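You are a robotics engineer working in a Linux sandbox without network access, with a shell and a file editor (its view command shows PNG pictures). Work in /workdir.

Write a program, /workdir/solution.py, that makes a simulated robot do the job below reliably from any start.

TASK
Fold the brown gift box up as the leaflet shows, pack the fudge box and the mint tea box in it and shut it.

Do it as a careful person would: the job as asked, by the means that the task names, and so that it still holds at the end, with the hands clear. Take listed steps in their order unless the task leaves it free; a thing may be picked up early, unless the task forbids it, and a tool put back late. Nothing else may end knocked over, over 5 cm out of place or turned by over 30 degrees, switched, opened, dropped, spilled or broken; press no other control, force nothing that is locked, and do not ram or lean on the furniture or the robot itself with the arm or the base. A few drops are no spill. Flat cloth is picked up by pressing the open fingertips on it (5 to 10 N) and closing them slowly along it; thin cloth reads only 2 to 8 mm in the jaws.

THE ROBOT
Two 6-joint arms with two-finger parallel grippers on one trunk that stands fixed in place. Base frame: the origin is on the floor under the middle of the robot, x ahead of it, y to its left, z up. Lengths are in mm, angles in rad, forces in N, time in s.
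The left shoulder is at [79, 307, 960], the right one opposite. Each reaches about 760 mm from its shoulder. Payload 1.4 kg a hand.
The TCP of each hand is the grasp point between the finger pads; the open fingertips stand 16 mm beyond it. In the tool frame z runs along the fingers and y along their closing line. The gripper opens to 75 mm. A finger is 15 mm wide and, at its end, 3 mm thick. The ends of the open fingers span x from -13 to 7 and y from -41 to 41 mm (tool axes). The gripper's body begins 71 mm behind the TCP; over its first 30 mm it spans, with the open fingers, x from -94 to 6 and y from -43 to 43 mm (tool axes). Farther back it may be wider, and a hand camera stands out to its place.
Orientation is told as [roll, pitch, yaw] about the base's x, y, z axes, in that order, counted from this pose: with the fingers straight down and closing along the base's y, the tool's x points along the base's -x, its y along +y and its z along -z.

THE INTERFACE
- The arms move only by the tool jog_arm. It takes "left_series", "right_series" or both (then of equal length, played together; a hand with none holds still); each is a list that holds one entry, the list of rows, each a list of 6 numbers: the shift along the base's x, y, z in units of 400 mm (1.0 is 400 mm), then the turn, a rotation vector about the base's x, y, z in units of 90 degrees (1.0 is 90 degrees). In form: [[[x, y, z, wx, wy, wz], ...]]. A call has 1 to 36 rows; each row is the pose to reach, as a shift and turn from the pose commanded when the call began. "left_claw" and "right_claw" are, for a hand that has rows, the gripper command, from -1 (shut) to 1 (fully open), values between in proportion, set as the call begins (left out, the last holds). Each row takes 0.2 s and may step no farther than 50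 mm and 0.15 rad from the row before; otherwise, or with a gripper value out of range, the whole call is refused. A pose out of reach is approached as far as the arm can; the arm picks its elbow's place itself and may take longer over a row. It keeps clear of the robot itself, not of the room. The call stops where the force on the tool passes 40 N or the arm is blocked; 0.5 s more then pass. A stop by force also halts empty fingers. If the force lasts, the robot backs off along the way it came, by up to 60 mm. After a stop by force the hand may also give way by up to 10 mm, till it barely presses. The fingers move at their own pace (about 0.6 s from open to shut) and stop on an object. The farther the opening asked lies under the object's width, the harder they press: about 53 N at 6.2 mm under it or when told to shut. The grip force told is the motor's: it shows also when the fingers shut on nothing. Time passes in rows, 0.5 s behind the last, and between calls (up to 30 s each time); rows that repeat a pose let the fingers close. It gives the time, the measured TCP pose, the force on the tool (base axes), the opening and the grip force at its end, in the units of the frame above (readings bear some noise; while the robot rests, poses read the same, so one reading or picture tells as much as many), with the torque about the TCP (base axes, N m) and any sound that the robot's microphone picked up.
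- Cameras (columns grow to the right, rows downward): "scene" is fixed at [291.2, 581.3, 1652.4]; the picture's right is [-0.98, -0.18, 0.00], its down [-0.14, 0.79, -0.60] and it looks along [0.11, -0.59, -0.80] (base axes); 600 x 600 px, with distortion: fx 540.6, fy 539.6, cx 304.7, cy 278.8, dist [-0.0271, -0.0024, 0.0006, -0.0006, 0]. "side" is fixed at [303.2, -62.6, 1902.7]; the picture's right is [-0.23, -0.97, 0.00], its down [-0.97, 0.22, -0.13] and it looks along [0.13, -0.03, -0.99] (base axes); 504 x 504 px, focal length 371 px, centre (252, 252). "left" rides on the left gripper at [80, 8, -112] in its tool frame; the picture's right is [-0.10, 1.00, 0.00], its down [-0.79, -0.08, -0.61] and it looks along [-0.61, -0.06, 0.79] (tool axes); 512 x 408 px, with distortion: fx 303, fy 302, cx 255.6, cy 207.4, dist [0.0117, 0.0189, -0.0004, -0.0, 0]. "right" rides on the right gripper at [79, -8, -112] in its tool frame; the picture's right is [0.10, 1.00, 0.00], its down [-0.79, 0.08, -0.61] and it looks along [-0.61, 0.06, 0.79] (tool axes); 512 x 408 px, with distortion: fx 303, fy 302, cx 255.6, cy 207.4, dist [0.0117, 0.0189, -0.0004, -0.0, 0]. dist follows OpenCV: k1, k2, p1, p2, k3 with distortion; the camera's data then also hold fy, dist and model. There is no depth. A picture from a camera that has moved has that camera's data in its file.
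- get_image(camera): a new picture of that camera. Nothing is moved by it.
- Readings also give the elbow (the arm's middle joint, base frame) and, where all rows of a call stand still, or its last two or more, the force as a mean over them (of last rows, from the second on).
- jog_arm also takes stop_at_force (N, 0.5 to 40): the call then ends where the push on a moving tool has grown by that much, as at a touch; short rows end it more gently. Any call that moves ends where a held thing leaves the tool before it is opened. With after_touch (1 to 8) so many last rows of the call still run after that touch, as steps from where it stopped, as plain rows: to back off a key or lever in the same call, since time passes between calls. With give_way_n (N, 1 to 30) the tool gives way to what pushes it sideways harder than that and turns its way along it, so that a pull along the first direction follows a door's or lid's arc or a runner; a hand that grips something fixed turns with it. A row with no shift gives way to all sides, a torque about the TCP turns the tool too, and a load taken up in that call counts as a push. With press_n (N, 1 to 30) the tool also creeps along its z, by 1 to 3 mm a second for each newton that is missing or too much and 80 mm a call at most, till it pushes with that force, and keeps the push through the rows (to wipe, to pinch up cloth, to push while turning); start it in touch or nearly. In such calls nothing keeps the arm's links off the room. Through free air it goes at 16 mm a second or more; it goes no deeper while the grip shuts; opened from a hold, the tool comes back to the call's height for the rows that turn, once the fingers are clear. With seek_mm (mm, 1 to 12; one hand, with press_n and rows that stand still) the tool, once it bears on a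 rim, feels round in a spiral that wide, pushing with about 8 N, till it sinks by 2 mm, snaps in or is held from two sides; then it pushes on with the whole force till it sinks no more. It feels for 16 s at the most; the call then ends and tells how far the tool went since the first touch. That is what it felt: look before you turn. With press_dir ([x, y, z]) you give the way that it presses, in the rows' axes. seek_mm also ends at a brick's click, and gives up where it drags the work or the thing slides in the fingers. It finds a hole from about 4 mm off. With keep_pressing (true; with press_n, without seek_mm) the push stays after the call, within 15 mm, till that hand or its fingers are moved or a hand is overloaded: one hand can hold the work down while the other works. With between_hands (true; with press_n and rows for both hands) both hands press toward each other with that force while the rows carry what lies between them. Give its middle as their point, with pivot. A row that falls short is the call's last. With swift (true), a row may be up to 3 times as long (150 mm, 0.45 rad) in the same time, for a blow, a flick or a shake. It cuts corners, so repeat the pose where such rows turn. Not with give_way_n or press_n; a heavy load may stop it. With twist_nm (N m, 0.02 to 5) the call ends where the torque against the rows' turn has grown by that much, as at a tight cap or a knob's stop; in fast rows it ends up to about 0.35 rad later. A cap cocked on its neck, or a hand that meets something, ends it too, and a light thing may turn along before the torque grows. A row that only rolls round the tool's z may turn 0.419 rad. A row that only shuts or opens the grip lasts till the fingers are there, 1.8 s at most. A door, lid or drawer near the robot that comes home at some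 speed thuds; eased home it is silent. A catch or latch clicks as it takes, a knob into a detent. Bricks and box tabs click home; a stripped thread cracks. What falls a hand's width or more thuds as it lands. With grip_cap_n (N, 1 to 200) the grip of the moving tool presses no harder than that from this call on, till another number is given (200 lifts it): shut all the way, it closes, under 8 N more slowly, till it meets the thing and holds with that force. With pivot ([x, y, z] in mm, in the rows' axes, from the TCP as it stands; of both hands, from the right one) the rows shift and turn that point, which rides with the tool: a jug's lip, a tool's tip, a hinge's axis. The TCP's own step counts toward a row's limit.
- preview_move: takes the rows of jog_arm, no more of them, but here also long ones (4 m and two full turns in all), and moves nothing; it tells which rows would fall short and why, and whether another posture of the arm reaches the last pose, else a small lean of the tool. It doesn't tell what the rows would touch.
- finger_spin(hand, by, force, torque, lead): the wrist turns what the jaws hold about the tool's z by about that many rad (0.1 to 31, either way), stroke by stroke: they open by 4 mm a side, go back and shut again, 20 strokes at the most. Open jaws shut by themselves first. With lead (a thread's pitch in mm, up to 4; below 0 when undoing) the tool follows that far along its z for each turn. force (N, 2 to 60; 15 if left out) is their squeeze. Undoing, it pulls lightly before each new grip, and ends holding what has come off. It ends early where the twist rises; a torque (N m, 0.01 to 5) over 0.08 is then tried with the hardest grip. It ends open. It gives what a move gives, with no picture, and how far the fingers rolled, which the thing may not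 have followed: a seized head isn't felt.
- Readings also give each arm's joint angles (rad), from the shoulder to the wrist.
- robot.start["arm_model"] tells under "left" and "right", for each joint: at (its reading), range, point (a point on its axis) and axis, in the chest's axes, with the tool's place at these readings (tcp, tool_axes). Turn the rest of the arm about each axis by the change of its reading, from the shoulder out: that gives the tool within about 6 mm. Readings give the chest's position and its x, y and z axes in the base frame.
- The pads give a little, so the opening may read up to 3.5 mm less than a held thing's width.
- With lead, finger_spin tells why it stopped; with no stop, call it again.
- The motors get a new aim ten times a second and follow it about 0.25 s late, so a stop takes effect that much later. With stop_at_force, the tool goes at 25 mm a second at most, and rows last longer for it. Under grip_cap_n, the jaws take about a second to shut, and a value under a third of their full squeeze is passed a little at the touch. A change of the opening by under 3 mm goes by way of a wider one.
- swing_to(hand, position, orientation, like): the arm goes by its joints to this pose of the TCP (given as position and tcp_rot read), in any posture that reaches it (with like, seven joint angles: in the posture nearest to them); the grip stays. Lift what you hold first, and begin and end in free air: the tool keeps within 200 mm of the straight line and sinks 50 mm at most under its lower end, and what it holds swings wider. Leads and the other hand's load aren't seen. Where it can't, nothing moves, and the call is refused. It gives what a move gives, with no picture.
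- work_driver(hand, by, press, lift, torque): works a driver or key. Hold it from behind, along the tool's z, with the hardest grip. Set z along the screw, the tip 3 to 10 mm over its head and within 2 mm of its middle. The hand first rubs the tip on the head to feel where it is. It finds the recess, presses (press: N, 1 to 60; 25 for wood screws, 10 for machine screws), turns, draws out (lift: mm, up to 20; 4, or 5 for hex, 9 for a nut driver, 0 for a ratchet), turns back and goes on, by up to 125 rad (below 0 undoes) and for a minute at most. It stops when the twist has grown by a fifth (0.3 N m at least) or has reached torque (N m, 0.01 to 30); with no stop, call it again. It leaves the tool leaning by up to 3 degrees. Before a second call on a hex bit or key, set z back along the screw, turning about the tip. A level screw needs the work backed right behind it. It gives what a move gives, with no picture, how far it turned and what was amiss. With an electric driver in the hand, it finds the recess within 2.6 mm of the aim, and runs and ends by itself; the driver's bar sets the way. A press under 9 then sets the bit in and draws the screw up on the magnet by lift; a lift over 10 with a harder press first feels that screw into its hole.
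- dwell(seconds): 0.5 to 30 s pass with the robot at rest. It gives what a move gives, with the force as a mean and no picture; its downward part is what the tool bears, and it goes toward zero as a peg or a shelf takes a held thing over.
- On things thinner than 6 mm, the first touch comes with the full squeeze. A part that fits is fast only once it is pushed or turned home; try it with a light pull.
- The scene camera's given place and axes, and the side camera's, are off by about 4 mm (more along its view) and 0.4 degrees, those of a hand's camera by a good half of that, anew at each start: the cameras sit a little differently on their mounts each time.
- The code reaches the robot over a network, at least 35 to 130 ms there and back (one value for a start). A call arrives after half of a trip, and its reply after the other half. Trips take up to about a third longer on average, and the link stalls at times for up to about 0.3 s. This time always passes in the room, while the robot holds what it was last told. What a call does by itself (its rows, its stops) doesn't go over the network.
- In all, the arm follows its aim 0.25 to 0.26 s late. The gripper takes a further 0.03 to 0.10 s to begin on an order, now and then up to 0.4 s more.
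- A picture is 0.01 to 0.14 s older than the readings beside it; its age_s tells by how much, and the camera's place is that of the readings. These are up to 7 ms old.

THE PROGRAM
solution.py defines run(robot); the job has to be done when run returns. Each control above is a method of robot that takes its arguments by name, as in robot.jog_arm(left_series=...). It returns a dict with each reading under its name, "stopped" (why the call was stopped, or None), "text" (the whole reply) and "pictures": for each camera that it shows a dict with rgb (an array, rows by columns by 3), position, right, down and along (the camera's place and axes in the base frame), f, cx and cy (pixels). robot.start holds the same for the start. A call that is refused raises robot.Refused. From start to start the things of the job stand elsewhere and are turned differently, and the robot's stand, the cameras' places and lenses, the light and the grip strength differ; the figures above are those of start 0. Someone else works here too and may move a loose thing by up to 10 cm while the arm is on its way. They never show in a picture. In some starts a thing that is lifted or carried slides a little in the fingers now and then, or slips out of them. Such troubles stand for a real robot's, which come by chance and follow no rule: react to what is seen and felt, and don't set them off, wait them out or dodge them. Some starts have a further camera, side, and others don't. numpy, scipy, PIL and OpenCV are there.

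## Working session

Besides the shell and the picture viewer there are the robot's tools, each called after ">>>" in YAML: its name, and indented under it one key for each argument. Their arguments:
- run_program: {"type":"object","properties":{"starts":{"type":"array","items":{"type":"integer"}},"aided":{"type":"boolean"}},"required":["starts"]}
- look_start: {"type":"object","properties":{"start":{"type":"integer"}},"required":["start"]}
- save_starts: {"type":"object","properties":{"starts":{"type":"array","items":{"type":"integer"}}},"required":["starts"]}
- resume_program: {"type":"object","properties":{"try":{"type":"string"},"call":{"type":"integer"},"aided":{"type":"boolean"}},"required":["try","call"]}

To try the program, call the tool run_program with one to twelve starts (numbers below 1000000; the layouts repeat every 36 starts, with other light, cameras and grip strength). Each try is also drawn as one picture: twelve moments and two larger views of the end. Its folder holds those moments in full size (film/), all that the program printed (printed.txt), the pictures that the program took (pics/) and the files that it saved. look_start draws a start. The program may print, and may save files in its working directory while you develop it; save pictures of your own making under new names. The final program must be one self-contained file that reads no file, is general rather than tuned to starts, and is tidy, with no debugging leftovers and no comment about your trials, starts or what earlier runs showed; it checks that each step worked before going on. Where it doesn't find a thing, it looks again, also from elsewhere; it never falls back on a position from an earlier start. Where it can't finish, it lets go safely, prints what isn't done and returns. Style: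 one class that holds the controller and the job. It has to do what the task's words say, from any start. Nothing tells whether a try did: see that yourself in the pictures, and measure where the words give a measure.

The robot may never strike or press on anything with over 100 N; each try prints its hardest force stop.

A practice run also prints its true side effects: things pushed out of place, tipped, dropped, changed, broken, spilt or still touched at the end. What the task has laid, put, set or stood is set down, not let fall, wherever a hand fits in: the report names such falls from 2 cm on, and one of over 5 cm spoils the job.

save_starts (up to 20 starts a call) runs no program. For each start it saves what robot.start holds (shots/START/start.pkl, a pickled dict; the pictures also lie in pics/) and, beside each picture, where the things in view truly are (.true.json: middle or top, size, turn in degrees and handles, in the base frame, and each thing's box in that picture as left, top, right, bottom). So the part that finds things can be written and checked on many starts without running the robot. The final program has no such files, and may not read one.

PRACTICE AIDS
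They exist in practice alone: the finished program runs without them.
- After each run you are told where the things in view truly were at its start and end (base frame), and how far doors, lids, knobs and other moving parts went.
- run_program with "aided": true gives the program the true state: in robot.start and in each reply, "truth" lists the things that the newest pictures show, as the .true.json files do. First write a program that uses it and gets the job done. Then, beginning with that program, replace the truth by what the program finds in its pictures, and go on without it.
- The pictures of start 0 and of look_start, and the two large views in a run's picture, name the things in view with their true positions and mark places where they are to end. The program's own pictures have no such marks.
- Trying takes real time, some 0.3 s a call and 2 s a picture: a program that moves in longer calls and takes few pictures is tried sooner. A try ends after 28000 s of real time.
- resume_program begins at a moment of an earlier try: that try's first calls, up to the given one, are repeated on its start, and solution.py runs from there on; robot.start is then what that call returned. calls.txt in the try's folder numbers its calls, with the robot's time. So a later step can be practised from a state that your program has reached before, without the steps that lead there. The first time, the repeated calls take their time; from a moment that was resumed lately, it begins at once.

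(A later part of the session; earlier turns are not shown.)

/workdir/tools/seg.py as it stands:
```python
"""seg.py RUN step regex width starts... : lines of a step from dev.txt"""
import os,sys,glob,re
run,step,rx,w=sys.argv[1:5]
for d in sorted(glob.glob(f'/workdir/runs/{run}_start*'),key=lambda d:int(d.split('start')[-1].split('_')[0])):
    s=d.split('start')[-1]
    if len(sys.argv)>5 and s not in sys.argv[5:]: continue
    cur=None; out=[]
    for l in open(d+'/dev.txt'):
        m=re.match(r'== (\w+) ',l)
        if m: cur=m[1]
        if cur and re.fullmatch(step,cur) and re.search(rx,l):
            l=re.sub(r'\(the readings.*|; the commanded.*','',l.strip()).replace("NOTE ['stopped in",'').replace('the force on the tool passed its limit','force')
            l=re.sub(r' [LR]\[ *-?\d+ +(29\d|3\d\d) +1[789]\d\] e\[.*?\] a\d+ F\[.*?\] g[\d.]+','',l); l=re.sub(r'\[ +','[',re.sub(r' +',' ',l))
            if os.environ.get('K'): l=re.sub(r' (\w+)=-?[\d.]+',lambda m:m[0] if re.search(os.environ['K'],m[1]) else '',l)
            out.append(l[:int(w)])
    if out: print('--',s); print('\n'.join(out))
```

>>> run_program:
  starts: [0,3,6,14,22,23]
  aided: true

```text
start 0: the program ran to its end; ended at 917 s after 571 calls; force stops 0; side effects: none; picture: runs/057_start0/film.png
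truly, at the start (base frame, mm): brown gift box middle [412.0, -100.0, 741.0], turned -86.0 degrees; fudge box middle [576.0, 158.0, 750.0], turned 102.0 degrees; brown gift box inside top [416.0, -99.0, 743.0], turned -86.0 degrees; mint tea box middle [464.0, -472.0, 750.0], turned 11.0 degrees; brown gift box right inner wall middle [426.0, -306.0, 741.0], turned to 0.0 degrees (shut 90.0, open 0.0); brown gift box left inner wall middle [398.0, 107.0, 741.0], turned to 0.0 degrees (shut 90.0, open 0.0); brown gift box right wall top middle [423.0, -271.0, 741.0], turned to 0.0 degrees (shut 90.0, open 0.0); brown gift box right front ear middle [325.0, -234.0, 741.0], turned to -0.0 degrees (shut 90.0, open 0.0); brown gift box left wall top middle [400.0, 72.0, 741.0], turned to 0.0 degrees (shut 90.0, open 0.0); brown gift box right outer wall middle [421.0, -235.0, 741.0], turned to 0.0 degrees (shut 90.0, open 0.0)
truly, at the end (base frame, mm): brown gift box middle [468.0, -2.0, 741.0], turned -79.0 degrees; fudge box middle [464.0, 38.0, 753.0], turned -169.0 degrees; mint tea box middle [485.0, -42.0, 753.0], turned 11.0 degrees; brown gift box left wall top middle [449.0, 97.0, 807.0], turned to 79.7 degrees (shut 90.0, open 0.0); brown gift box left lid wing middle [446.0, 89.0, 820.0], turned to 88.3 degrees (shut 90.0, open 0.0); brown gift box right lid wing middle [481.0, -93.0, 820.0], turned to 88.3 degrees (shut 90.0, open 0.0); brown gift box right wall top middle [486.0, -100.0, 807.0], turned to 79.0 degrees (shut 90.0, open 0.0); brown gift box right front ear middle [452.0, -106.0, 772.0], turned to 89.6 degrees (shut 90.0, open 0.0); brown gift box left outer wall middle [448.0, 100.0, 774.0], turned to 89.7 degrees (shut 90.0, open 0.0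); brown gift box left inner wall middle [449.0, 93.0, 776.0], turned to 99.6 degrees (shut 90.0, open 0.0); brown gift box right outer wall middle [487.0, -103.0, 774.0], turned to 89.7 degrees (shut 90.0, open 0.0); brown gift box right inner wall middle [486.0, -96.0, 776.0], turned to 100.3 degrees (shut 90.0, open 0.0); brown gift box tuck flap middle [398.0, -15.0, 870.0], turned to 40.3 degrees (shut 90.0, open 0.0); brown gift box front wall middle [405.0, -14.0, 774.0], turned to 91.2 degrees (shut 90.0, open 0.0); brown gift box lid middle [477.0, 0.0, 840.0], turned to 56.2 degrees (shut 90.0, open 0.0); box leaflet middle [739.0, -442.0, 873.0], turned -107.0 degrees
truly, parts that move: brown gift box right inner wall turns from 90 (shut) to 0 (open) degrees: 0 at the start, 0 to 135.3 on the way, 100.3 at the end; brown gift box left inner wall turns from 90 (shut) to 0 (open) degrees: 0 at the start, 0 to 134.1 on the way, 99.6 at the end; brown gift box right wall top turns from 90 (shut) to 0 (open) degrees: 0 at the start, -1.2 to 80.8 on the way, 79 at the end; brown gift box right front ear turns from 90 (shut) to 0 (open) degrees: -0 at the start, -25.4 to 154 on the way, 89.6 at the end; brown gift box left wall top turns from 90 (shut) to 0 (open) degrees: 0 at the start, -0.2 to 80.9 on the way, 79.7 at the end; brown gift box right outer wall turns from 90 (shut) to 0 (open) degrees: 0 at the start, -0.1 to 90.5 on the way, 89.7 at the end; brown gift box right back ear turns from 90 (shut) to 0 (open) degrees: 0 at the start, -19.5 to 151.1 on the way, 89.6 at the end; brown gift box front wall turns from 90 (shut) to 0 (open) degrees: 0 at the start, 0 to 145.6 on the way, 91.2 at the end
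[17 #510 confirm<shut_lid: not folded: lid] [17 #540 confirm<shut_lid: not folded: lid] [17 #570 confirm<shut_lid: not folded: lid] GAVE UP

start 3: the program ran to its end; ended at 942 s after 590 calls; force stops 0; side effects: none; picture: runs/057_start3/film.png
truly, at the start (base frame, mm): brown gift box middle [298.0, 146.0, 741.0], turned -105.0 degrees; fudge box middle [479.0, 410.0, 750.0], turned -79.0 degrees; brown gift box inside top [302.0, 145.0, 743.0], turned -105.0 degrees; mint tea box middle [450.0, -286.0, 750.0], turned 29.0 degrees; brown gift box left inner wall middle [352.0, 346.0, 741.0], turned to 0.0 degrees (shut 90.0, open 0.0); brown gift box left wall top middle [343.0, 312.0, 741.0], turned to 0.0 degrees (shut 90.0, open 0.0); brown gift box left front ear middle [240.0, 295.0, 741.0], turned to -0.0 degrees (shut 90.0, open 0.0); brown gift box left outer wall middle [334.0, 277.0, 741.0], turned to 0.0 degrees (shut 90.0, open 0.0); brown gift box right inner wall middle [244.0, -54.0, 741.0], turned to 0.0 degrees (shut 90.0, open 0.0); box leaflet middle [673.0, -223.0, 873.0], turned -90.0 degrees; brown gift box right wall top middle [253.0, -20.0, 741.0], turned to 0.0 degrees (shut 90.0, open 0.0); brown gift box left back ear middle [424.0, 245.0, 741.0], turned to 0.0 degrees (shut 90.0, open 0.0); brown gift box right back ear middle [356.0, -3.0, 741.0], turned to 0.0 degrees (shut 90.0, open 0.0)
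truly, at the end (base frame, mm): brown gift box middle [489.0, 8.0, 741.0], turned -78.0 degrees; fudge box middle [484.0, 47.0, 753.0], turned -170.0 degrees; mint tea box middle [507.0, -32.0, 753.0], turned 10.0 degrees; brown gift box left wall top middle [469.0, 106.0, 807.0], turned to 86.1 degrees (shut 90.0, open 0.0); brown gift box left lid wing middle [466.0, 98.0, 817.0], turned to 88.4 degrees (shut 90.0, open 0.0); brown gift box left outer wall middle [468.0, 109.0, 774.0], turned to 89.6 degrees (shut 90.0, open 0.0); brown gift box right lid wing middle [503.0, -84.0, 817.0], turned to 88.4 degrees (shut 90.0, open 0.0); brown gift box right wall top middle [509.0, -90.0, 807.0], turned to 79.6 degrees (shut 90.0, open 0.0); brown gift box right front ear middle [475.0, -97.0, 772.0], turned to 89.6 degrees (shut 90.0, open 0.0); brown gift box left inner wall middle [469.0, 102.0, 775.0], turned to 93.2 degrees (shut 90.0, open 0.0); brown gift box right outer wall middle [510.0, -93.0, 774.0], turned to 89.7 degrees (shut 90.0, open 0.0); box leaflet middle [673.0, -223.0, 873.0], turned -90.0 degrees; brown gift box right inner wall middle [508.0, -86.0, 776.0], turned to 99.6 degrees (shut 90.0, open 0.0); brown gift box tuck flap middle [417.0, -7.0, 864.0], turned to 40.4 degrees (shut 90.0, open 0.0); brown gift box lid middle [497.0, 10.0, 838.0], turned to 58.8 degrees (shut 90.0, open 0.0); brown gift box front wall middle [427.0, -5.0, 774.0], turned to 91.2 degrees (shut 90.0, open 0.0)
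truly, parts that move: brown gift box left inner wall turns from 90 (shut) to 0 (open) degrees: 0 at the start, 0 to 130.2 on the way, 93.2 at the end; brown gift box left wall top turns from 90 (shut) to 0 (open) degrees: 0 at the start, -0.3 to 87.8 on the way, 86.1 at the end; brown gift box left front ear turns from 90 (shut) to 0 (open) degrees: -0 at the start, -21.4 to 156.9 on the way, 89.6 at the end; brown gift box left outer wall turns from 90 (shut) to 0 (open) degrees: 0 at the start, -0.3 to 90.5 on the way, 89.6 at the end; brown gift box right inner wall turns from 90 (shut) to 0 (open) degrees: 0 at the start, 0 to 134.7 on the way, 99.6 at the end; brown gift box right wall top turns from 90 (shut) to 0 (open) degrees: 0 at the start, -0.2 to 81.5 on the way, 79.6 at the end; brown gift box left back ear turns from 90 (shut) to 0 (open) degrees: 0 at the start, -15.3 to 152.1 on the way, 89.6 at the end; brown gift box right back ear turns from 90 (shut) to 0 (open) degrees: 0 at the start, -19.3 to 147.2 on the way, 89.6 at the end
[17 #529 confirm<shut_lid: not folded: lid] [17 #559 confirm<shut_lid: not folded: lid] [17 #589 confirm<shut_lid: not folded: lid] GAVE UP

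start 6: the program ran to its end; ended at 705 s after 446 calls; force stops 0; side effects: none; picture: runs/057_start6/film.png
truly, at the start (base frame, mm): brown gift box middle [432.0, 9.0, 741.0], turned -91.0 degrees; fudge box middle [459.0, 365.0, 750.0], turned 72.0 degrees; brown gift box inside top [436.0, 9.0, 743.0], turned -91.0 degrees; mint tea box middle [497.0, -298.0, 750.0], turned 76.0 degrees; brown gift box left front ear middle [339.0, 140.0, 741.0], turned to -0.0 degrees (shut 90.0, open 0.0); brown gift box front wall middle [335.0, 11.0, 741.0], turned to 0.0 degrees (shut 90.0, open 0.0); brown gift box left outer wall middle [434.0, 145.0, 741.0], turned to 0.0 degrees (shut 90.0, open 0.0); brown gift box left wall top middle [435.0, 181.0, 741.0], turned to 0.0 degrees (shut 90.0, open 0.0); brown gift box left inner wall middle [436.0, 216.0, 741.0], turned to 0.0 degrees (shut 90.0, open 0.0); brown gift box left back ear middle [529.0, 136.0, 741.0], turned to 0.0 degrees (shut 90.0, open 0.0); brown gift box right front ear middle [334.0, -118.0, 741.0], turned to -0.0 degrees (shut 90.0, open 0.0); brown gift box back wall middle [528.0, 7.0, 741.0], turned to -0.0 degrees (shut 90.0, open 0.0); brown gift box right outer wall middle [429.0, -127.0, 741.0], turned to 0.0 degrees (shut 90.0, open 0.0); brown gift box right wall top middle [428.0, -163.0, 741.0], turned to 0.0 degrees (shut 90.0, open 0.0); brown gift box left lid wing middle [626.0, 122.0, 741.0], turned to 0.0 degrees (shut 90.0, open 0.0); brown gift box right back ear middle [524.0, -121.0, 741.0], turned to 0.0 degrees (shut 90.0, open 0.0)
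truly, at the end (base frame, mm): brown gift box middle [426.0, -27.0, 741.0], turned -81.0 degrees; fudge box middle [453.0, 412.0, 750.0], turned 0.0 degrees; brown gift box inside top [430.0, -26.0, 743.0], turned -81.0 degrees; mint tea box middle [492.0, -432.0, 750.0], turned 0.0 degrees; brown gift box left inner wall middle [402.0, 123.0, 819.0], turned to 58.8 degrees (shut 90.0, open 0.0); brown gift box left wall top middle [401.0, 127.0, 786.0], turned to 3.3 degrees (shut 90.0, open 0.0); brown gift box left lid wing middle [480.0, 100.0, 870.0], turned to -0.6 degrees (shut 90.0, open 0.0); brown gift box right wall top middle [443.0, -126.0, 807.0], turned to 78.7 degrees (shut 90.0, open 0.0); brown gift box right lid wing middle [517.0, -130.0, 870.0], turned to 0.0 degrees (shut 90.0, open 0.0); brown gift box right front ear middle [408.0, -131.0, 772.0], turned to 89.6 degrees (shut 90.0, open 0.0); brown gift box left outer wall middle [405.0, 100.0, 762.0], turned to 39.9 degrees (shut 90.0, open 0.0); brown gift box right outer wall middle [443.0, -129.0, 774.0], turned to 89.7 degrees (shut 90.0, open 0.0); brown gift box right inner wall middle [442.0, -122.0, 776.0], turned to 100.5 degrees (shut 90.0, open 0.0); brown gift box left back ear middle [447.0, 79.0, 775.0], turned to 87.0 degrees (shut 90.0, open 0.0); brown gift box left front ear middle [376.0, 66.0, 772.0], turned to 89.9 degrees (shut 90.0, open 0.0); brown gift box right back ear middle [480.0, -119.0, 775.0], turned to 89.6 degrees (shut 90.0, open 0.0)
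truly, parts that move: brown gift box left front ear turns from 90 (shut) to 0 (open) degrees: -0 at the start, -18.8 to 159.4 on the way, 89.9 at the end; brown gift box front wall turns from 90 (shut) to 0 (open) degrees: 0 at the start, 0 to 143.3 on the way, 90.5 at the end; brown gift box left outer wall turns from 90 (shut) to 0 (open) degrees: 0 at the start, -0.1 to 90.6 on the way, 39.9 at the end; brown gift box left wall top turns from 90 (shut) to 0 (open) degrees: 0 at the start, -1.1 to 35.9 on the way, 3.3 at the end; brown gift box left inner wall turns from 90 (shut) to 0 (open) degrees: 0 at the start, 0 to 135.5 on the way, 58.8 at the end; brown gift box left back ear turns from 90 (shut) to 0 (open) degrees: 0 at the start, -15.7 to 154.5 on the way, 87 at the end; brown gift box right front ear turns from 90 (shut) to 0 (open) degrees: -0 at the start, -18.8 to 158.4 on the way, 89.6 at the end; brown gift box back wall turns from 90 (shut) to 0 (open) degrees: -0 at the start, -0.1 to 144.4 on the way, 86.1 at the end
[11 #376 let_go<lock_side: the arms stopped: stopped in row 4 (left hand): the held thing left the tool; the commande] [11 #410 press_home<lock_side: the arms stopped: stopped in row 6 (left hand): the arm was blocked; the commanded pose is] [11 #439 press_home<lock_side: the arms stopped: stopped in row 6 (left hand): the arm was blocked; the commanded pose is] GAVE UP

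start 14: the program ran to its end; ended at 943 s after 587 calls; force stops 0; side effects: none; picture: runs/057_start14/film.png
truly, at the start (base frame, mm): brown gift box middle [305.0, -44.0, 741.0], turned -75.0 degrees; fudge box middle [209.0, 333.0, 750.0], turned -4.0 degrees; brown gift box inside top [309.0, -43.0, 743.0], turned -75.0 degrees; mint tea box middle [247.0, -374.0, 750.0], turned 145.0 degrees; brown gift box left outer wall middle [268.0, 87.0, 741.0], turned to 0.0 degrees (shut 90.0, open 0.0); brown gift box left back ear middle [362.0, 105.0, 741.0], turned to 0.0 degrees (shut 90.0, open 0.0); brown gift box left wall top middle [259.0, 122.0, 741.0], turned to 0.0 degrees (shut 90.0, open 0.0); brown gift box left inner wall middle [249.0, 156.0, 741.0], turned to 0.0 degrees (shut 90.0, open 0.0); brown gift box back wall middle [398.0, -18.0, 741.0], turned to -0.0 degrees (shut 90.0, open 0.0); brown gift box left front ear middle [179.0, 55.0, 741.0], turned to -0.0 degrees (shut 90.0, open 0.0); brown gift box left lid wing middle [459.0, 119.0, 741.0], turned to 0.0 degrees (shut 90.0, open 0.0); brown gift box right front ear middle [247.0, -193.0, 741.0], turned to -0.0 degrees (shut 90.0, open 0.0); brown gift box right outer wall middle [341.0, -175.0, 741.0], turned to 0.0 degrees (shut 90.0, open 0.0); brown gift box right wall top middle [351.0, -210.0, 741.0], turned to 0.0 degrees (shut 90.0, open 0.0); brown gift box front wall middle [212.0, -70.0, 741.0], turned to 0.0 degrees (shut 90.0, open 0.0); brown gift box lid middle [489.0, 7.0, 741.0], turned to -0.0 degrees (shut 90.0, open 0.0)
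truly, at the end (base frame, mm): brown gift box middle [388.0, -30.0, 741.0], turned -82.0 degrees; fudge box middle [389.0, 13.0, 753.0], turned 8.0 degrees; mint tea box middle [406.0, -70.0, 753.0], turned -172.0 degrees; box leaflet middle [629.0, -363.0, 873.0], turned -96.0 degrees; brown gift box right lid wing middle [398.0, -123.0, 820.0], turned to 88.3 degrees (shut 90.0, open 0.0); brown gift box right wall top middle [403.0, -129.0, 807.0], turned to 89.5 degrees (shut 90.0, open 0.0); brown gift box left wall top middle [374.0, 69.0, 807.0], turned to 78.5 degrees (shut 90.0, open 0.0); brown gift box left lid wing middle [371.0, 61.0, 820.0], turned to 88.3 degrees (shut 90.0, open 0.0); brown gift box right outer wall middle [404.0, -133.0, 774.0], turned to 89.6 degrees (shut 90.0, open 0.0); brown gift box right inner wall middle [403.0, -126.0, 775.0], turned to 89.9 degrees (shut 90.0, open 0.0); brown gift box left outer wall middle [373.0, 72.0, 774.0], turned to 89.7 degrees (shut 90.0, open 0.0); brown gift box left inner wall middle [374.0, 65.0, 776.0], turned to 100.7 degrees (shut 90.0, open 0.0); brown gift box tuck flap middle [322.0, -40.0, 889.0], turned to 0.7 degrees (shut 90.0, open 0.0); brown gift box lid middle [398.0, -29.0, 840.0], turned to 56.3 degrees (shut 90.0, open 0.0); brown gift box front wall middle [325.0, -40.0, 774.0], turned to 89.7 degrees (shut 90.0, open 0.0)
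truly, parts that move: brown gift box left outer wall turns from 90 (shut) to 0 (open) degrees: 0 at the start, -0.2 to 90.5 on the way, 89.7 at the end; brown gift box left back ear turns from 90 (shut) to 0 (open) degrees: 0 at the start, -15.6 to 146.7 on the way, 89.6 at the end; brown gift box left wall top turns from 90 (shut) to 0 (open) degrees: 0 at the start, 0 to 80.5 on the way, 78.5 at the end; brown gift box left inner wall turns from 90 (shut) to 0 (open) degrees: 0 at the start, 0 to 132.6 on the way, 100.7 at the end; brown gift box back wall turns from 90 (shut) to 0 (open) degrees: -0 at the start, -0.1 to 144.3 on the way, 91.2 at the end; brown gift box left front ear turns from 90 (shut) to 0 (open) degrees: -0 at the start, -22.7 to 159 on the way, 89.6 at the end; brown gift box left lid wing turns from 90 (shut) to 0 (open) degrees: 0 at the start, -18.2 to 147.6 on the way, 88.3 at the end; brown gift box right front ear turns from 90 (shut) to 0 (open) degrees: -0 at the start, -22.7 to 163.6 on the way, 89.6 at the end
[1 #54 store<make_room<lay_blank: the arms stopped: stopped in row 13 (left hand): the held thing left the tool; the command] (shows Lfrea -0.32 true 93) (shows li 0.32 true 31) [17 #532 confirm<shut_lid: not folded: lid] [17 #550 tuck_in<shut_lid: the arms stopped: out of reach] [17 #586 confirm<shut_lid: not folded: lid] GAVE UP

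start 22: the program ran to its end; ended at 906 s after 568 calls; force stops 0; side effects: none; picture: runs/057_start22/film.png
truly, at the start (base frame, mm): brown gift box middle [447.0, 117.0, 741.0], turned -78.0 degrees; fudge box middle [509.0, 391.0, 750.0], turned -144.0 degrees; brown gift box inside top [451.0, 118.0, 743.0], turned -78.0 degrees; mint tea box middle [273.0, -235.0, 750.0], turned 61.0 degrees; brown gift box right front ear middle [380.0, -28.0, 741.0], turned to -0.0 degrees (shut 90.0, open 0.0); brown gift box front wall middle [353.0, 97.0, 741.0], turned to 0.0 degrees (shut 90.0, open 0.0); brown gift box right outer wall middle [474.0, -16.0, 741.0], turned to 0.0 degrees (shut 90.0, open 0.0); brown gift box right wall top middle [482.0, -51.0, 741.0], turned to 0.0 degrees (shut 90.0, open 0.0); brown gift box right inner wall middle [489.0, -86.0, 741.0], turned to 0.0 degrees (shut 90.0, open 0.0); brown gift box left front ear middle [327.0, 224.0, 741.0], turned to -0.0 degrees (shut 90.0, open 0.0); brown gift box left inner wall middle [405.0, 320.0, 741.0], turned to 0.0 degrees (shut 90.0, open 0.0); brown gift box right back ear middle [566.0, 10.0, 741.0], turned to 0.0 degrees (shut 90.0, open 0.0); brown gift box left wall top middle [412.0, 285.0, 741.0], turned to 0.0 degrees (shut 90.0, open 0.0); brown gift box left outer wall middle [419.0, 250.0, 741.0], turned to 0.0 degrees (shut 90.0, open 0.0); brown gift box back wall middle [541.0, 137.0, 741.0], turned to -0.0 degrees (shut 90.0, open 0.0); brown gift box left back ear middle [514.0, 262.0, 741.0], turned to 0.0 degrees (shut 90.0, open 0.0)
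truly, at the end (base frame, mm): brown gift box middle [504.0, -12.0, 741.0], turned -78.0 degrees; fudge box middle [499.0, 30.0, 753.0], turned -169.0 degrees; brown gift box inside top [508.0, -11.0, 743.0], turned -78.0 degrees; mint tea box middle [523.0, -50.0, 753.0], turned 12.0 degrees; brown gift box left wall top middle [483.0, 86.0, 807.0], turned to 78.9 degrees (shut 90.0, open 0.0); brown gift box left lid wing middle [481.0, 78.0, 821.0], turned to 88.4 degrees (shut 90.0, open 0.0); brown gift box right front ear middle [492.0, -117.0, 772.0], turned to 89.6 degrees (shut 90.0, open 0.0); brown gift box right lid wing middle [520.0, -103.0, 821.0], turned to 88.3 degrees (shut 90.0, open 0.0); brown gift box left outer wall middle [482.0, 89.0, 774.0], turned to 89.7 degrees (shut 90.0, open 0.0); brown gift box right wall top middle [526.0, -110.0, 807.0], turned to 79.1 degrees (shut 90.0, open 0.0); brown gift box left inner wall middle [484.0, 82.0, 776.0], turned to 100.4 degrees (shut 90.0, open 0.0); brown gift box right outer wall middle [526.0, -113.0, 774.0], turned to 89.7 degrees (shut 90.0, open 0.0); brown gift box right inner wall middle [525.0, -106.0, 776.0], turned to 100.2 degrees (shut 90.0, open 0.0); brown gift box tuck flap middle [435.0, -27.0, 870.0], turned to 41.1 degrees (shut 90.0, open 0.0); brown gift box front wall middle [442.0, -25.0, 774.0], turned to 91.2 degrees (shut 90.0, open 0.0); box leaflet middle [732.0, -260.0, 873.0], turned -93.0 degrees
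truly, parts that move: brown gift box right front ear turns from 90 (shut) to 0 (open) degrees: -0 at the start, -27.2 to 160.1 on the way, 89.6 at the end; brown gift box front wall turns from 90 (shut) to 0 (open) degrees: 0 at the start, 0 to 146.3 on the way, 91.2 at the end; brown gift box right outer wall turns from 90 (shut) to 0 (open) degrees: 0 at the start, -0.2 to 90.7 on the way, 89.7 at the end; brown gift box right wall top turns from 90 (shut) to 0 (open) degrees: 0 at the start, -0.2 to 80.5 on the way, 79.1 at the end; brown gift box right inner wall turns from 90 (shut) to 0 (open) degrees: 0 at the start, 0 to 128.6 on the way, 100.2 at the end; brown gift box left front ear turns from 90 (shut) to 0 (open) degrees: -0 at the start, -27.2 to 159.2 on the way, 89.6 at the end; brown gift box left inner wall turns from 90 (shut) to 0 (open) degrees: 0 at the start, 0 to 131.9 on the way, 100.4 at the end; brown gift box right back ear turns from 90 (shut) to 0 (open) degrees: 0 at the start, -19.1 to 148.3 on the way, 89.6 at the end
[12 #364 pick<pack<pack_item: the arms stopped: stopped in row 3 (left hand): the held thing left the tool; the commande] [17 #516 confirm<shut_lid: not folded: lid] [17 #546 confirm<shut_lid: not folded: lid] [17 #563 tuck_in<shut_lid: the right arm cannot reach [ 470. -179.  916.]] GAVE UP

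start 23: the program ran to its end; ended at 112 s after 88 calls; force stops 0; side effects: none; picture: runs/057_start23/film.png
truly, at the start (base frame, mm): brown gift box middle [462.0, 1.0, 741.0], turned -90.0 degrees; fudge box middle [680.0, 230.0, 750.0], turned -62.0 degrees; brown gift box inside top [466.0, 1.0, 743.0], turned -90.0 degrees; mint tea box middle [552.0, -319.0, 750.0], turned 64.0 degrees; brown gift box left front ear middle [367.0, 131.0, 741.0], turned to -0.0 degrees (shut 90.0, open 0.0); brown gift box left wall top middle [463.0, 173.0, 741.0], turned to 0.0 degrees (shut 90.0, open 0.0); brown gift box left inner wall middle [463.0, 208.0, 741.0], turned to 0.0 degrees (shut 90.0, open 0.0); brown gift box left outer wall middle [463.0, 137.0, 741.0], turned to 0.0 degrees (shut 90.0, open 0.0); brown gift box front wall middle [365.0, 2.0, 741.0], turned to 0.0 degrees (shut 90.0, open 0.0); brown gift box left back ear middle [558.0, 129.0, 741.0], turned to 0.0 degrees (shut 90.0, open 0.0); brown gift box back wall middle [558.0, 0.0, 741.0], turned to -0.0 degrees (shut 90.0, open 0.0); brown gift box right front ear middle [365.0, -127.0, 741.0], turned to -0.0 degrees (shut 90.0, open 0.0); brown gift box left lid wing middle [655.0, 116.0, 741.0], turned to 0.0 degrees (shut 90.0, open 0.0); brown gift box right inner wall middle [460.0, -206.0, 741.0], turned to 0.0 degrees (shut 90.0, open 0.0); brown gift box right outer wall middle [460.0, -135.0, 741.0], turned to 0.0 degrees (shut 90.0, open 0.0); brown gift box lid middle [653.0, 0.0, 741.0], turned to -0.0 degrees (shut 90.0, open 0.0)
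truly, at the end (base frame, mm): brown gift box middle [462.0, 1.0, 741.0], turned -90.0 degrees; fudge box middle [676.0, 238.0, 750.0], turned -60.0 degrees; brown gift box inside top [466.0, 1.0, 743.0], turned -90.0 degrees; mint tea box middle [552.0, -319.0, 750.0], turned 64.0 degrees; brown gift box right inner wall middle [460.0, -206.0, 741.0], turned to 0.0 degrees (shut 90.0, open 0.0); brown gift box left inner wall middle [463.0, 208.0, 741.0], turned to 0.0 degrees (shut 90.0, open 0.0); brown gift box right wall top middle [460.0, -171.0, 741.0], turned to 0.0 degrees (shut 90.0, open 0.0); brown gift box left wall top middle [463.0, 173.0, 741.0], turned to 0.0 degrees (shut 90.0, open 0.0); brown gift box right front ear middle [365.0, -127.0, 741.0], turned to -0.0 degrees (shut 90.0, open 0.0); brown gift box left front ear middle [367.0, 131.0, 741.0], turned to -0.0 degrees (shut 90.0, open 0.0); brown gift box right outer wall middle [460.0, -135.0, 741.0], turned to 0.0 degrees (shut 90.0, open 0.0); brown gift box left outer wall middle [463.0, 137.0, 741.0], turned to 0.0 degrees (shut 90.0, open 0.0); brown gift box right back ear middle [556.0, -128.0, 741.0], turned to 0.0 degrees (shut 90.0, open 0.0); brown gift box left back ear middle [558.0, 129.0, 741.0], turned to 0.0 degrees (shut 90.0, open 0.0); brown gift box front wall middle [365.0, 2.0, 741.0], turned to 0.0 degrees (shut 90.0, open 0.0); brown gift box right lid wing middle [653.0, -117.0, 741.0], turned to 0.0 degrees (shut 90.0, open 0.0)
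truly, parts that move: brown gift box left front ear turns from 90 (shut) to 0 (open) degrees: -0 at the start, -0 to -0 on the way, -0 at the end; brown gift box left wall top turns from 90 (shut) to 0 (open) degrees: 0 at the start, 0 to 0 on the way, 0 at the end; brown gift box left inner wall turns from 90 (shut) to 0 (open) degrees: 0 at the start, 0 to 0 on the way, 0 at the end; brown gift box left outer wall turns from 90 (shut) to 0 (open) degrees: 0 at the start, 0 to 0 on the way, 0 at the end; brown gift box front wall turns from 90 (shut) to 0 (open) degrees: 0 at the start, 0 to 0 on the way, 0 at the end; brown gift box left back ear turns from 90 (shut) to 0 (open) degrees: 0 at the start, 0 to 0 on the way, 0 at the end; brown gift box back wall turns from 90 (shut) to 0 (open) degrees: -0 at the start, -0 to -0 on the way, -0 at the end; brown gift box right front ear turns from 90 (shut) to 0 (open) degrees: -0 at the start, -0 to -0 on the way, -0 at the end
[1 #57 pick<store<make_room: the left arm cannot reach [669. 246. 775.]] [1 #70 pick<store<make_room: the left arm cannot reach [670. 253. 756.]] [1 #83 pick<store<make_room: the left arm cannot reach [669. 253. 756.]] GAVE UP
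```

```bash
cd /workdir && K='^li$|tufl|liwi|frwa|bawa' python3 tools/seg.py 057 '16' 'EST|flap|creas|held|FAIL|NOTE|SHOWS' 170 0 3 14 22; for s in 0 3 14 22; do K='^li$|tufl|liwi|frwa' python3 tools/seg.py 057 '17' 'EST|^#\d+ \(|taken|let go|shut|off|FAIL|NOTE|SHOWS' 190 $s | head -20 | sed 's/np.float64//g'; done
```

```text
-- 0
bend the tuck flap f[407, 37, 753]179/0 m[410, -44, 753]-1/0
#466 EST 0.51 [400.3 1. 0.2] d[-0.1 -1. -0. ] | bawa=87 frwa=90 Lliwi=87 Rliwi=85 box[399, -1, 741]-1/0
#470 lid held L[70 34 216] e[-1 -1 1] a0 F[-1 0 10] g2.2 | bawa=87 frwa=90 Lliwi=87 Rliwi=85 box[397, -2, 741]0/0
#471 flap bent 78 L[29 35 199] e[0 0 4] a1 F[0 1 7] g2.2 | bawa=87 frwa=90 Lliwi=87 li=10 Rliwi=85 tufl=71 box[396, -2, 741]-1/0
#476 creased L[25 101 250] e[6 0 8] a2 F[2 -1 0] g45.2 | bawa=87 frwa=90 Lliwi=87 Rliwi=85 tufl=40 box[395, -3, 741]0/0
#481 EST 0.50 [396.3 -0.4 1.3] d[-4. -1.4 1.1] | bawa=87 frwa=90 Lliwi=87 Rliwi=85 tufl=40 box[395, -3, 741]0/0
#481 SHOWS tuck flap 0.92 true 40.1
-- 3
bend the tuck flap f[415, 47, 753]176/0 m[417, -33, 753]-5/0
#485 EST 0.56 [401.4 -0.4 -3.3] d[-0. 0.1 -0.2] | bawa=89 frwa=90 Lliwi=88 Rliwi=86 box[407, 9, 741]-3/0
#489 lid held L[69 33 212] e[-2 -2 -2] a1 F[2 -1 10] g2.0 | bawa=89 frwa=90 Lliwi=88 li=-2 Rliwi=86 box[408, 9, 741]-3/0
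#490 flap bent 78 L[28 34 198] e[-1 -1 3] a1 F[0 2 6] g2.0 | bawa=89 frwa=90 Lliwi=88 li=7 Rliwi=86 tufl=72 box[406, 11, 741]-4/0
#495 creased L[24 101 248] e[5 0 6] a2 F[2 0 0] g45.0 | bawa=89 frwa=90 Lliwi=88 Rliwi=86 tufl=40 box[406, 9, 741]-3/0
#500 EST 0.60 [398.5 0.7 -5.2] d[-2.9 1. -1.9] | bawa=89 frwa=90 Lliwi=88 Rliwi=86 tufl=40 box[406, 9, 741]-3/0
#500 SHOWS tuck flap 0.92 true 40.3
-- 14
bend the tuck flap f[407, 38, 753]-3/0 m[410, -42, 753]177/0
#488 EST 0.51 [402. 1.1 -2.8] d[-0.6 -0.9 -0.1] | bawa=88 frwa=90 Lliwi=86 Rliwi=88 box[399, -2, 741]-2/0
#492 lid held L[71 34 210] e[-1 -1 -4] a0 F[1 0 8] g2.0 | bawa=88 frwa=90 Lliwi=86 Rliwi=88 box[400, -1, 741]-3/0
#493 flap bent 82 L[28 35 195] e[-1 0 1] a1 F[-1 -1 6] g2.0 | bawa=88 frwa=90 Lliwi=86 li=12 Rliwi=88 tufl=72 box[398, 0, 741]-4/0
#498 creased L[25 101 247] e[6 1 5] a2 F[2 -1 0] g44.9 | bawa=88 frwa=90 Lliwi=86 Rliwi=88 tufl=40 box[398, 2, 741]-3/0
#503 EST 0.38 [398.1 5.4 -2.7] d[-3.9 4.3 0.1] | bawa=88 frwa=90 Lliwi=86 Rliwi=88 tufl=40 box[398, 2, 741]-3/0
#503 SHOWS tuck flap 0.97 true 40.3
-- 22
bend the tuck flap f[404, 39, 753]178/0 m[409, -42, 753]-2/0
#472 EST 0.78 [400.5 -0.9 -0.4] d[-0.3 -0. 0.1] | bawa=88 frwa=90 Lliwi=88 Rliwi=84 box[398, -1, 741]0/0
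#476 lid held L[71 34 215] e[0 -1 0] a0 F[1 0 10] g2.1 | bawa=88 frwa=90 Lliwi=88 Rliwi=84 box[398, -1, 741]0/0
#477 flap bent 80 L[29 35 196] e[0 0 2] a1 F[-1 2 6] g2.1 | bawa=88 frwa=90 Lliwi=88 li=9 Rliwi=84 tufl=73 box[396, 0, 741]-2/0
#482 creased L[25 101 249] e[6 0 7] a2 F[1 -1 1] g44.6 | bawa=88 frwa=90 Lliwi=88 Rliwi=84 tufl=41 box[395, -1, 741]-1/0
#487 EST 0.70 [396.6 -0.7 -0.7] d[-3.9 0.1 -0.3] | bawa=88 frwa=90 Lliwi=88 Rliwi=84 tufl=41 box[395, -1, 741]-1/0
#487 SHOWS tuck flap 0.94 true 41.1
-- 0
shut the lid f[403, 36, 753]-180/0 m[408, -46, 753]0/0
#486 EST 0.52 [396.7 -1.5 1.3] d[0.4 -1.1 0. ] | frwa=90 Lliwi=87 Rliwi=85 tufl=40 box[395, -3, 741]0/0
#488 (0, 43, 12) 75 0.1 L[79 18 241] e[6 -1 4] a1 F[1 1 1] g75.0 | frwa=90 Lliwi=87 li=2 Rliwi=85 tufl=41 box[395, -3, 741]0/0
#489 (7, 60, 6) 75 0.0 L[45 17 215] e[-3 -1 -2] a1 F[2 0 2] g74.9 | frwa=90 Lliwi=87 li=12 Rliwi=85 tufl=53 box[395, -3, 741]0/0
#490 (11, 80, 0) 75 0.1 L[33 23 187] e[-4 5 -6] a2 F[-2 1 1] g74.9 | frwa=90 Lliwi=87 li=26 Rliwi=85 tufl=50 box[395, -3, 741]0/0
#491 (11, 95, -4) 47 0.1 L[26 23 178] e[2 5 -2] a1 F[-2 1 3] g46.8 | frwa=90 Lliwi=87 li=29 Rliwi=86 tufl=40 box[395, -3, 741]0/0
#492 (12, 106, -7) 47 0.6 L[14 23 167] e[-10 6 -3] a3 F[-3 2 4] g47.5 | frwa=90 Lliwi=87 li=36 Rliwi=87 tufl=40 box[395, -3, 741]0/0
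#493 (22, 112, -9) 50 0.0 L[7 24 139] e[-5 7 -14] a3 F[1 0 2] g47.0 | frwa=90 Lliwi=88 li=49 Rliwi=88 tufl=40 box[395, -3, 741]0/0
#494 (40, 112, 6) 52 0.1 L[-29 28 114] e[-19 11 -16] a6 F[3 0 2] g51.7 | frwa=90 Lliwi=89 li=68 Rliwi=89 tufl=40 box[377, -1, 741]2/0
#495 (54, 112, 20) 52 0.1 L[-38 27 94] e[-15 10 -16] a5 F[2 -1 1] g51.7 | frwa=90 Lliwi=89 li=83 Rliwi=89 tufl=40 box[377, -1, 741]2/0
#496 (63, 112, 29) 52 0.0 L[-35 23 89] e[-6 5 -6] a3 F[1 1 5] g51.6 | frwa=90 Lliwi=89 li=87 Rliwi=89 tufl=32 box[381, -4, 741]2/0
#497 (70, 112, 34) 53 0.0 L[-27 12 92] e[4 -5 9] a1 F[0 1 7] g51.6 | frwa=90 Lliwi=89 li=87 Rliwi=89 tufl=32 box[381, -4, 741]2/0
#499 taken L[-26 12 93] e[4 -6 10] a2 F[-1 2 9] g51.6 R[-38 59 85] e[-10 8 -13] a3 F[-1 1 1] g0.3 | frwa=90 Lliwi=89 li=87 Rliwi=89 tufl=32 box[381, -4, 741]2/0
#500 let go L[-58 60 132] e[2 -2 5] a1 F[1 -2 0] g58.5 R[-38 59 85] e[-10 8 -13] a3 F[-1 1 2] g0.3 | frwa=90 Lliwi=89 li=82 Rliwi=89 tufl=32 box[379, -3, 741]2/0
#501 shut L[-61 62 130] e[0 0 2] a0 F[2 -3 0] g58.5 R[-37 59 76] e[-2 8 5] a2 F[-2 6 17] g0.3 | frwa=90 Lliwi=89 li=87 Rliwi=89 tufl=29 box[380, -3, 741]2/0
#503 off L[-60 63 130] e[0 0 2] a1 F[1 -3 0] g58.4 R[-34 53 119] e[0 2 -4] a1 F[0 1 -2] g0.3 | frwa=91 Lliwi=89 li=70 Rliwi=89 tufl=33 box[380, -1, 741]2/0
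#510 EST 0.43 [377.9 12.9 -0.4] d[-18.8 14.4 -1.8] | frwa=91 Lliwi=88 li=56 Rliwi=88 tufl=35 box[381, 3, 741]0/0
#510 SHOWS lid -0.88 true 56.0
#510 FAIL confirm<shut_lid | frwa=91 Lliwi=88 li=56 Rliwi=88 tufl=35 box[381, 3, 741]0/0
-- 3
shut the lid f[415, 48, 753]175/0 m[415, -32, 753]-6/0
#505 EST 0.65 [398.7 0.7 -5.2] d[0.2 0. 0. ] | frwa=90 Lliwi=88 Rliwi=86 tufl=40 box[406, 9, 741]-3/0
#507 (0, 43, 12) 75 0.1 L[75 17 239] e[2 -1 2] a1 F[2 0 0] g75.0 | frwa=90 Lliwi=88 li=2 Rliwi=86 tufl=40 box[406, 9, 741]-3/0
#508 (7, 60, 6) 75 0.1 L[47 18 216] e[-2 -1 -1] a1 F[4 0 3] g74.9 | frwa=90 Lliwi=88 li=12 Rliwi=86 tufl=50 box[406, 9, 741]-3/0
#509 (11, 80, 0) 75 0.0 L[35 22 189] e[-1 4 -5] a1 F[-2 0 2] g74.9 | frwa=90 Lliwi=88 li=26 Rliwi=86 tufl=48 box[406, 9, 741]-3/0
#510 (11, 95, -4) 47 0.2 L[22 22 178] e[-2 4 -3] a1 F[-2 1 4] g47.0 | frwa=90 Lliwi=88 li=30 Rliwi=86 tufl=40 box[406, 9, 741]-3/0
#511 (12, 106, -7) 47 0.8 L[14 22 169] e[-11 4 -1] a3 F[-4 1 4] g47.3 | frwa=90 Lliwi=88 li=35 Rliwi=87 tufl=40 box[406, 9, 741]-3/0
#512 (22, 112, -9) 50 0.1 L[4 24 141] e[-8 6 -12] a4 F[3 0 2] g46.9 | frwa=90 Lliwi=88 li=48 Rliwi=88 tufl=40 box[406, 9, 741]-3/0
#513 (40, 112, 6) 52 0.1 L[-29 26 116] e[-18 8 -15] a5 F[3 -1 2] g51.8 | frwa=90 Lliwi=89 li=67 Rliwi=89 tufl=40 box[389, 13, 741]-2/0
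#514 (54, 112, 20) 52 0.1 L[-39 25 95] e[-16 8 -14] a5 F[2 -1 3] g51.8 | frwa=90 Lliwi=89 li=82 Rliwi=89 tufl=40 box[389, 13, 741]-2/0
#515 (63, 112, 29) 52 0.1 L[-37 23 90] e[-8 5 -5] a3 F[1 0 3] g51.7 | frwa=90 Lliwi=89 li=87 Rliwi=89 tufl=33 box[391, 12, 741]-2/0
#516 (70, 112, 34) 53 0.1 L[-26 12 92] e[4 -6 9] a2 F[-1 1 8] g51.6 | frwa=90 Lliwi=89 li=87 Rliwi=89 tufl=33 box[391, 12, 741]-2/0
#518 taken L[-27 12 92] e[4 -6 9] a2 F[-1 2 9] g51.6 R[-38 60 84] e[-9 9 -14] a4 F[-1 0 0] g0.0 | frwa=90 Lliwi=89 li=87 Rliwi=89 tufl=33 box[391, 12, 741]-2/0
#519 let go L[-57 60 132] e[4 -2 4] a1 F[1 -1 -1] g58.8 R[-38 60 84] e[-9 10 -14] a4 F[0 0 2] g0.0 | frwa=90 Lliwi=89 li=84 Rliwi=89 tufl=33 box[389, 13, 741]-2/0
#520 shut L[-60 62 128] e[0 0 1] a0 F[3 -2 -1] g58.8 R[-37 60 78] e[-3 9 7] a3 F[-2 5 18] g0.0 | frwa=90 Lliwi=89 li=87 Rliwi=89 tufl=28 box[389, 13, 741]-2/0
#522 off L[-60 63 128] e[0 1 1] a0 F[1 -1 0] g58.3 R[-33 52 120] e[2 1 -3] a1 F[-1 1 -1] g0.0 | frwa=91 Lliwi=89 li=71 Rliwi=89 tufl=32 box[390, 15, 741]-2/0
#529 EST 0.59 [379.9 9.4 -4.4] d[-18.8 8.7 0.8] | frwa=91 Lliwi=88 li=56 Rliwi=88 tufl=33 box[390, 17, 741]-3/0
#529 SHOWS lid -0.74 true 55.6
#529 FAIL confirm<shut_lid | frwa=91 Lliwi=88 li=56 Rliwi=88 tufl=33 box[390, 17, 741]-3/0
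-- 14
shut the lid f[407, 41, 753]-3/0 m[409, -39, 753]177/0
#508 EST 0.41 [398.6 5.4 -2.8] d[0.5 -0. -0.2] | frwa=90 Lliwi=86 Rliwi=88 tufl=40 box[398, 2, 741]-3/0
#510 (0, 43, 12) 75 0.1 L[76 15 240] e[3 -3 4] a1 F[3 0 1] g74.8 | frwa=90 Lliwi=86 li=2 Rliwi=88 tufl=41 box[398, 2, 741]-3/0
#511 (7, 60, 6) 75 0.1 L[45 17 215] e[-3 -1 -2] a1 F[3 -1 1] g74.8 | frwa=90 Lliwi=86 li=12 Rliwi=88 tufl=53 box[398, 2, 741]-3/0
#512 (11, 80, 0) 75 0.0 L[35 20 190] e[-1 2 -4] a1 F[-3 0 2] g74.8 | frwa=90 Lliwi=86 li=26 Rliwi=88 tufl=47 box[398, 2, 741]-3/0
#513 (11, 95, -4) 47 0.7 L[24 22 179] e[0 4 -1] a1 F[-3 1 4] g46.8 | frwa=90 Lliwi=86 li=30 Rliwi=88 tufl=40 box[398, 2, 741]-2/0
#514 (12, 106, -7) 47 1.0 L[14 21 170] e[-10 4 0] a3 F[-6 2 5] g47.3 | frwa=90 Lliwi=87 li=35 Rliwi=88 tufl=40 box[398, 2, 741]-2/0
#515 (22, 112, -9) 50 0.1 L[9 23 140] e[-3 6 -12] a2 F[0 1 2] g46.7 | frwa=90 Lliwi=88 li=48 Rliwi=88 tufl=40 box[398, 2, 741]-2/0
#516 (40, 112, 6) 52 0.1 L[-22 27 115] e[-12 10 -15] a4 F[3 0 2] g51.7 | frwa=90 Lliwi=87 li=33 Rliwi=88 tufl=40 box[320, 2, 741]10/0
#517 (54, 112, 20) 52 0.0 L[-23 23 111] e[1 5 1] a1 F[2 0 5] g51.2 | frwa=90 Lliwi=88 li=41 Rliwi=88 tufl=40 box[320, 2, 741]10/0
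#518 (63, 112, 29) 52 0.1 L[-20 20 106] e[9 3 11] a2 F[1 2 6] g51.3 | frwa=90 Lliwi=88 li=46 Rliwi=88 tufl=40 box[320, 2, 741]10/0
#519 (70, 112, 34) 53 0.1 L[-16 16 100] e[15 -1 17] a4 F[0 2 8] g51.3 | frwa=90 Lliwi=88 li=54 Rliwi=88 tufl=39 box[320, 2, 741]10/0
#521 taken L[-16 16 101] e[15 -2 18] a4 F[0 3 8] g51.3 R[-26 54 93] e[3 3 -5] a1 F[2 0 2] g0.0 | frwa=90 Lliwi=88 li=54 Rliwi=88 tufl=39 box[320, 2, 741]10/0
#522 let go L[-56 60 132] e[5 -3 5] a1 F[1 -2 0] g59.1 R[-29 56 91] e[0 5 -7] a1 F[0 0 1] g0.0 | frwa=90 Lliwi=88 li=40 Rliwi=88 tufl=39 box[298, 9, 741]13/0
#523 shut L[-58 61 131] e[3 -1 3] a1 F[2 -2 0] g59.1 R[-18 52 74] e[16 1 3] a4 F[1 0 9] g0.0 | frwa=90 Lliwi=88 li=40 Rliwi=88 tufl=39 box[298, 9, 741]13/0
#525 off L[-59 62 130] e[2 -1 3] a1 F[1 -2 -1] g59.1 R[-32 54 120] e[2 3 -3] a1 F[0 0 -2] g0.0 | frwa=90 Lliwi=88 li=40 Rliwi=88 tufl=39 box[294, 8, 741]11/0
#532 EST 0.31 [297.4 11.3 9.9] d[-101.1 5.9 12.7] | frwa=90 Lliwi=86 li=31 Rliwi=88 tufl=39 box[294, 8, 741]11/0
#532 SHOWS lid 0.32 true 30.9
#532 FAIL confirm<shut_lid | frwa=90 Lliwi=86 li=31 Rliwi=88 tufl=39 box[294, 8, 741]11/0
-- 22
shut the lid f[402, 39, 753]178/0 m[406, -42, 753]-2/0
#492 EST 0.67 [396.6 -0.7 -0.7] d[0. 0. 0.1] | frwa=90 Lliwi=88 Rliwi=84 tufl=41 box[395, -1, 741]-1/0
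#494 (0, 43, 12) 75 0.1 L[78 18 239] e[4 0 3] a1 F[3 -1 1] g74.6 | frwa=90 Lliwi=88 li=2 Rliwi=84 tufl=42 box[395, -1, 741]-1/0
#495 (7, 60, 6) 75 0.3 L[46 18 217] e[-2 0 0] a1 F[2 0 1] g74.5 | frwa=90 Lliwi=88 li=12 Rliwi=84 tufl=53 box[395, -1, 741]-1/0
#496 (11, 80, 0) 75 0.0 L[34 20 190] e[-2 2 -4] a1 F[-1 0 2] g74.5 | frwa=90 Lliwi=88 li=26 Rliwi=84 tufl=50 box[395, -1, 741]-1/0
#497 (11, 95, -4) 47 0.5 L[23 22 179] e[-1 5 -2] a1 F[-3 1 4] g47.6 | frwa=90 Lliwi=88 li=31 Rliwi=86 tufl=41 box[395, -1, 741]-1/0
#498 (12, 106, -7) 47 1.1 L[13 22 168] e[-11 5 -2] a4 F[-3 2 4] g47.6 | frwa=90 Lliwi=88 li=37 Rliwi=87 tufl=41 box[395, -1, 741]-1/0
#499 (22, 112, -9) 50 1.1 L[-7 21 145] e[-20 4 -8] a5 F[-1 0 3] g47.5 | frwa=90 Lliwi=88 li=51 Rliwi=88 tufl=41 box[395, -1, 741]-1/0
#500 (40, 112, 6) 52 0.2 L[-30 24 115] e[-20 7 -15] a6 F[2 -1 1] g51.7 | frwa=90 Lliwi=89 li=70 Rliwi=89 tufl=41 box[394, -1, 741]-1/0
#501 (54, 112, 20) 52 0.3 L[-44 27 91] e[-20 10 -19] a6 F[1 -1 1] g51.7 | frwa=90 Lliwi=89 li=82 Rliwi=89 tufl=41 box[395, -1, 741]-1/0
#502 (63, 112, 29) 52 0.3 L[-45 26 80] e[-16 8 -15] a5 F[-1 2 6] g51.7 | frwa=91 Lliwi=89 li=87 Rliwi=89 tufl=47 box[399, -2, 741]0/0
#503 (70, 112, 34) 53 0.0 L[-37 16 83] e[-7 -1 0] a2 F[-2 2 8] g51.5 | frwa=91 Lliwi=89 li=87 Rliwi=89 tufl=47 box[411, -9, 741]2/0
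#505 taken L[-38 17 82] e[-7 -1 -1] a2 F[-2 1 8] g51.5 R[-38 59 87] e[-9 8 -11] a3 F[0 1 1] g0.0 | frwa=91 Lliwi=89 li=87 Rliwi=89 tufl=47 box[411, -10, 741]2/0
#506 let go L[-59 60 133] e[2 -3 5] a1 F[0 -2 -1] g58.6 R[-37 60 87] e[-8 9 -12] a4 F[0 0 2] g0.0 | frwa=91 Lliwi=89 li=85 Rliwi=89 tufl=41 box[412, -10, 741]2/0
#507 shut L[-61 62 130] e[0 -1 2] a0 F[1 -1 0] g58.6 R[-37 60 79] e[-3 9 8] a3 F[-1 5 17] g0.0 | frwa=91 Lliwi=89 li=88 Rliwi=89 tufl=29 box[412, -10, 741]2/0
#509 off L[-62 63 128] e[-1 1 1] a0 F[1 -1 0] g58.6 R[-33 52 122] e[1 1 0] a1 F[0 0 0] g0.0 | frwa=91 Lliwi=89 li=68 Rliwi=89 tufl=32 box[412, -9, 741]2/0
#516 EST 0.61 [414.2 -8.4 2.1] d[17.6 -7.6 2.7] | frwa=91 Lliwi=88 li=56 Rliwi=88 tufl=34 box[412, -10, 741]2/0
#516 SHOWS lid -0.64 true 56.2
#516 FAIL confirm<shut_lid | frwa=91 Lliwi=88 li=56 Rliwi=88 tufl=34 box[412, -10, 741]2/0
```

```bash
cd /workdir && sed 's/np.float64//g' runs/055_start14/printed.txt | sed -E 's/ (Lbaea|Rbaea|Lfrea|Rfrea|Linwa|Rinwa|Louwa|Rouwa|Lwato|Rwato|bawa)=[-0-9.]+//g; s/ +/ /g' | cut -c1-210 | head -30; diff <(sed -n '/def tuck_in/,/^# ====/p' runs/055_start14/solution.py) <(sed -n '/def tuck_in/,$p' src/g_lid.py) | cut -c1-220 | head -40; sed -n '/^def experiment/,$p' runs/055_start14/solution.py
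```

```text
#434 (-1, 46, 12) 75 0.0 L[ 76 18 237] e[2 0 1] a0 F[0 0 2] g75.3 | frwa=90 Lliwi=87 li=2 Rliwi=90 tufl=50 box[412, -3, 741]-1/0
#435 (7, 60, 6) 75 0.0 L[ 47 19 216] e[-1 1 -1] a1 F[2 0 1] g75.2 | frwa=90 Lliwi=87 li=10 Rliwi=90 tufl=62 box[412, -3, 741]-1/0
#436 (11, 80, 0) 75 0.1 L[ 32 20 193] e[-4 2 -1] a1 F[-3 1 3] g75.3 | frwa=90 Lliwi=87 li=14 Rliwi=90 tufl=80 box[412, -3, 741]-1/0
#437 (11, 95, -4) 47 1.1 L[ 20 17 178] e[-3 -1 -3] a1 F[-3 1 3] g47.2 | frwa=90 Lliwi=87 li=8 Rliwi=90 tufl=106 box[412, -3, 741]-1/0
#438 (12, 106, -7) 47 1.0 L[ 23 18 168] e[-1 0 -2] a1 F[-4 0 2] g47.2 | frwa=90 Lliwi=87 li=8 Rliwi=90 tufl=117 box[412, -3, 741]-1/0
#439 (22, 112, -9) 50 1.8 L[ 13 16 156] e[ 1 -1 4] a1 F[0 2 5] g47.3 | frwa=90 Lliwi=87 li=14 Rliwi=90 tufl=122 box[412, -3, 741]-1/0
#440 (40, 112, 6) 52 2.9 L[ -8 16 134] e[ 2 -1 4] a1 F[3 1 6] g51.8 | frwa=90 Lliwi=87 li=32 Rliwi=90 tufl=123 box[412, -3, 741]-1/0
#441 (54, 112, 20) 52 2.4 L[-28 17 109] e[-5 -1 0] a1 F[0 1 6] g51.8 | frwa=90 Lliwi=88 li=53 Rliwi=90 tufl=119 box[412, -3, 741]-1/0
#442 (63, 112, 29) 52 3.0 L[-35 17 93] e[-6 0 -2] a1 F[ 1 -1 2] g51.8 | frwa=90 Lliwi=88 li=65 Rliwi=90 tufl=117 box[412, -3, 741]-1/0
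#443 (70, 112, 34) 53 0.1 L[-38 17 80] e[-8 0 -3] a2 F[-3 2 8] g51.2 | frwa=90 Lliwi=89 li=74 Rliwi=90 tufl=115 box[412, -3, 741]-1/0
#445 taken L[-38 17 81] e[-8 0 -2] a2 F[-2 1 7] g51.2 R[-33 54 97] e[-4 4 -1] a2 F[-1 1 5] g0.0 | frwa=90 Lliwi=89 li=75 Rliwi=90 tufl=115 box[412, -4, 741]-1/0
#446 let go L[-59 61 130] e[ 2 -1 3] a1 F[ 2 -2 1] g59.3 R[-31 53 97] e[-3 2 -1] a1 F[0 1 3] g0.0 | frwa=86 Lliwi=89 li=74 Rliwi=90 tufl=99 box[415, -2, 741]-2/0
#447 shut L[-61 64 127] e[0 1 0] a0 F[ 2 -2 0] g59.3 R[-35 54 70] e[-1 3 0] a1 F[ 0 2 13] g0.0 | frwa=86 Lliwi=89 li=91 Rliwi=90 tufl=89 box[414, -2, 741]-2/0
#449 off L[-61 65 127] e[-1 2 0] a0 F[ 2 -2 0] g59.3 R[-34 53 120] e[ 0 2 -3] a0 F[ 0 1 -1] g0.0 | frwa=86 Lliwi=89 li=91 Rliwi=90 tufl=89 box[414, -2, 741]-2/0
== tucked call 451 t=774 frwa=86 Lliwi=89 li=91 Rliwi=90 tufl=89 box[414, -2, 741]-2/0
38,39c38
< 
< # ======== development harness
---
>         self.angles.update({'lid': 90, 'tuck flap': 90})
def experiment(g):
    Dev.only = 'lid|tuck|front wall|back wall'; Dev.fine = 0
    g.angles['lid'] = -1; g.angles['tuck flap'] = 46
    g.tuck_in('left')
    g.park()
    g.wait(10)
    g.mark('tucked')
    g.snap('left', 'right', 'scene')
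```

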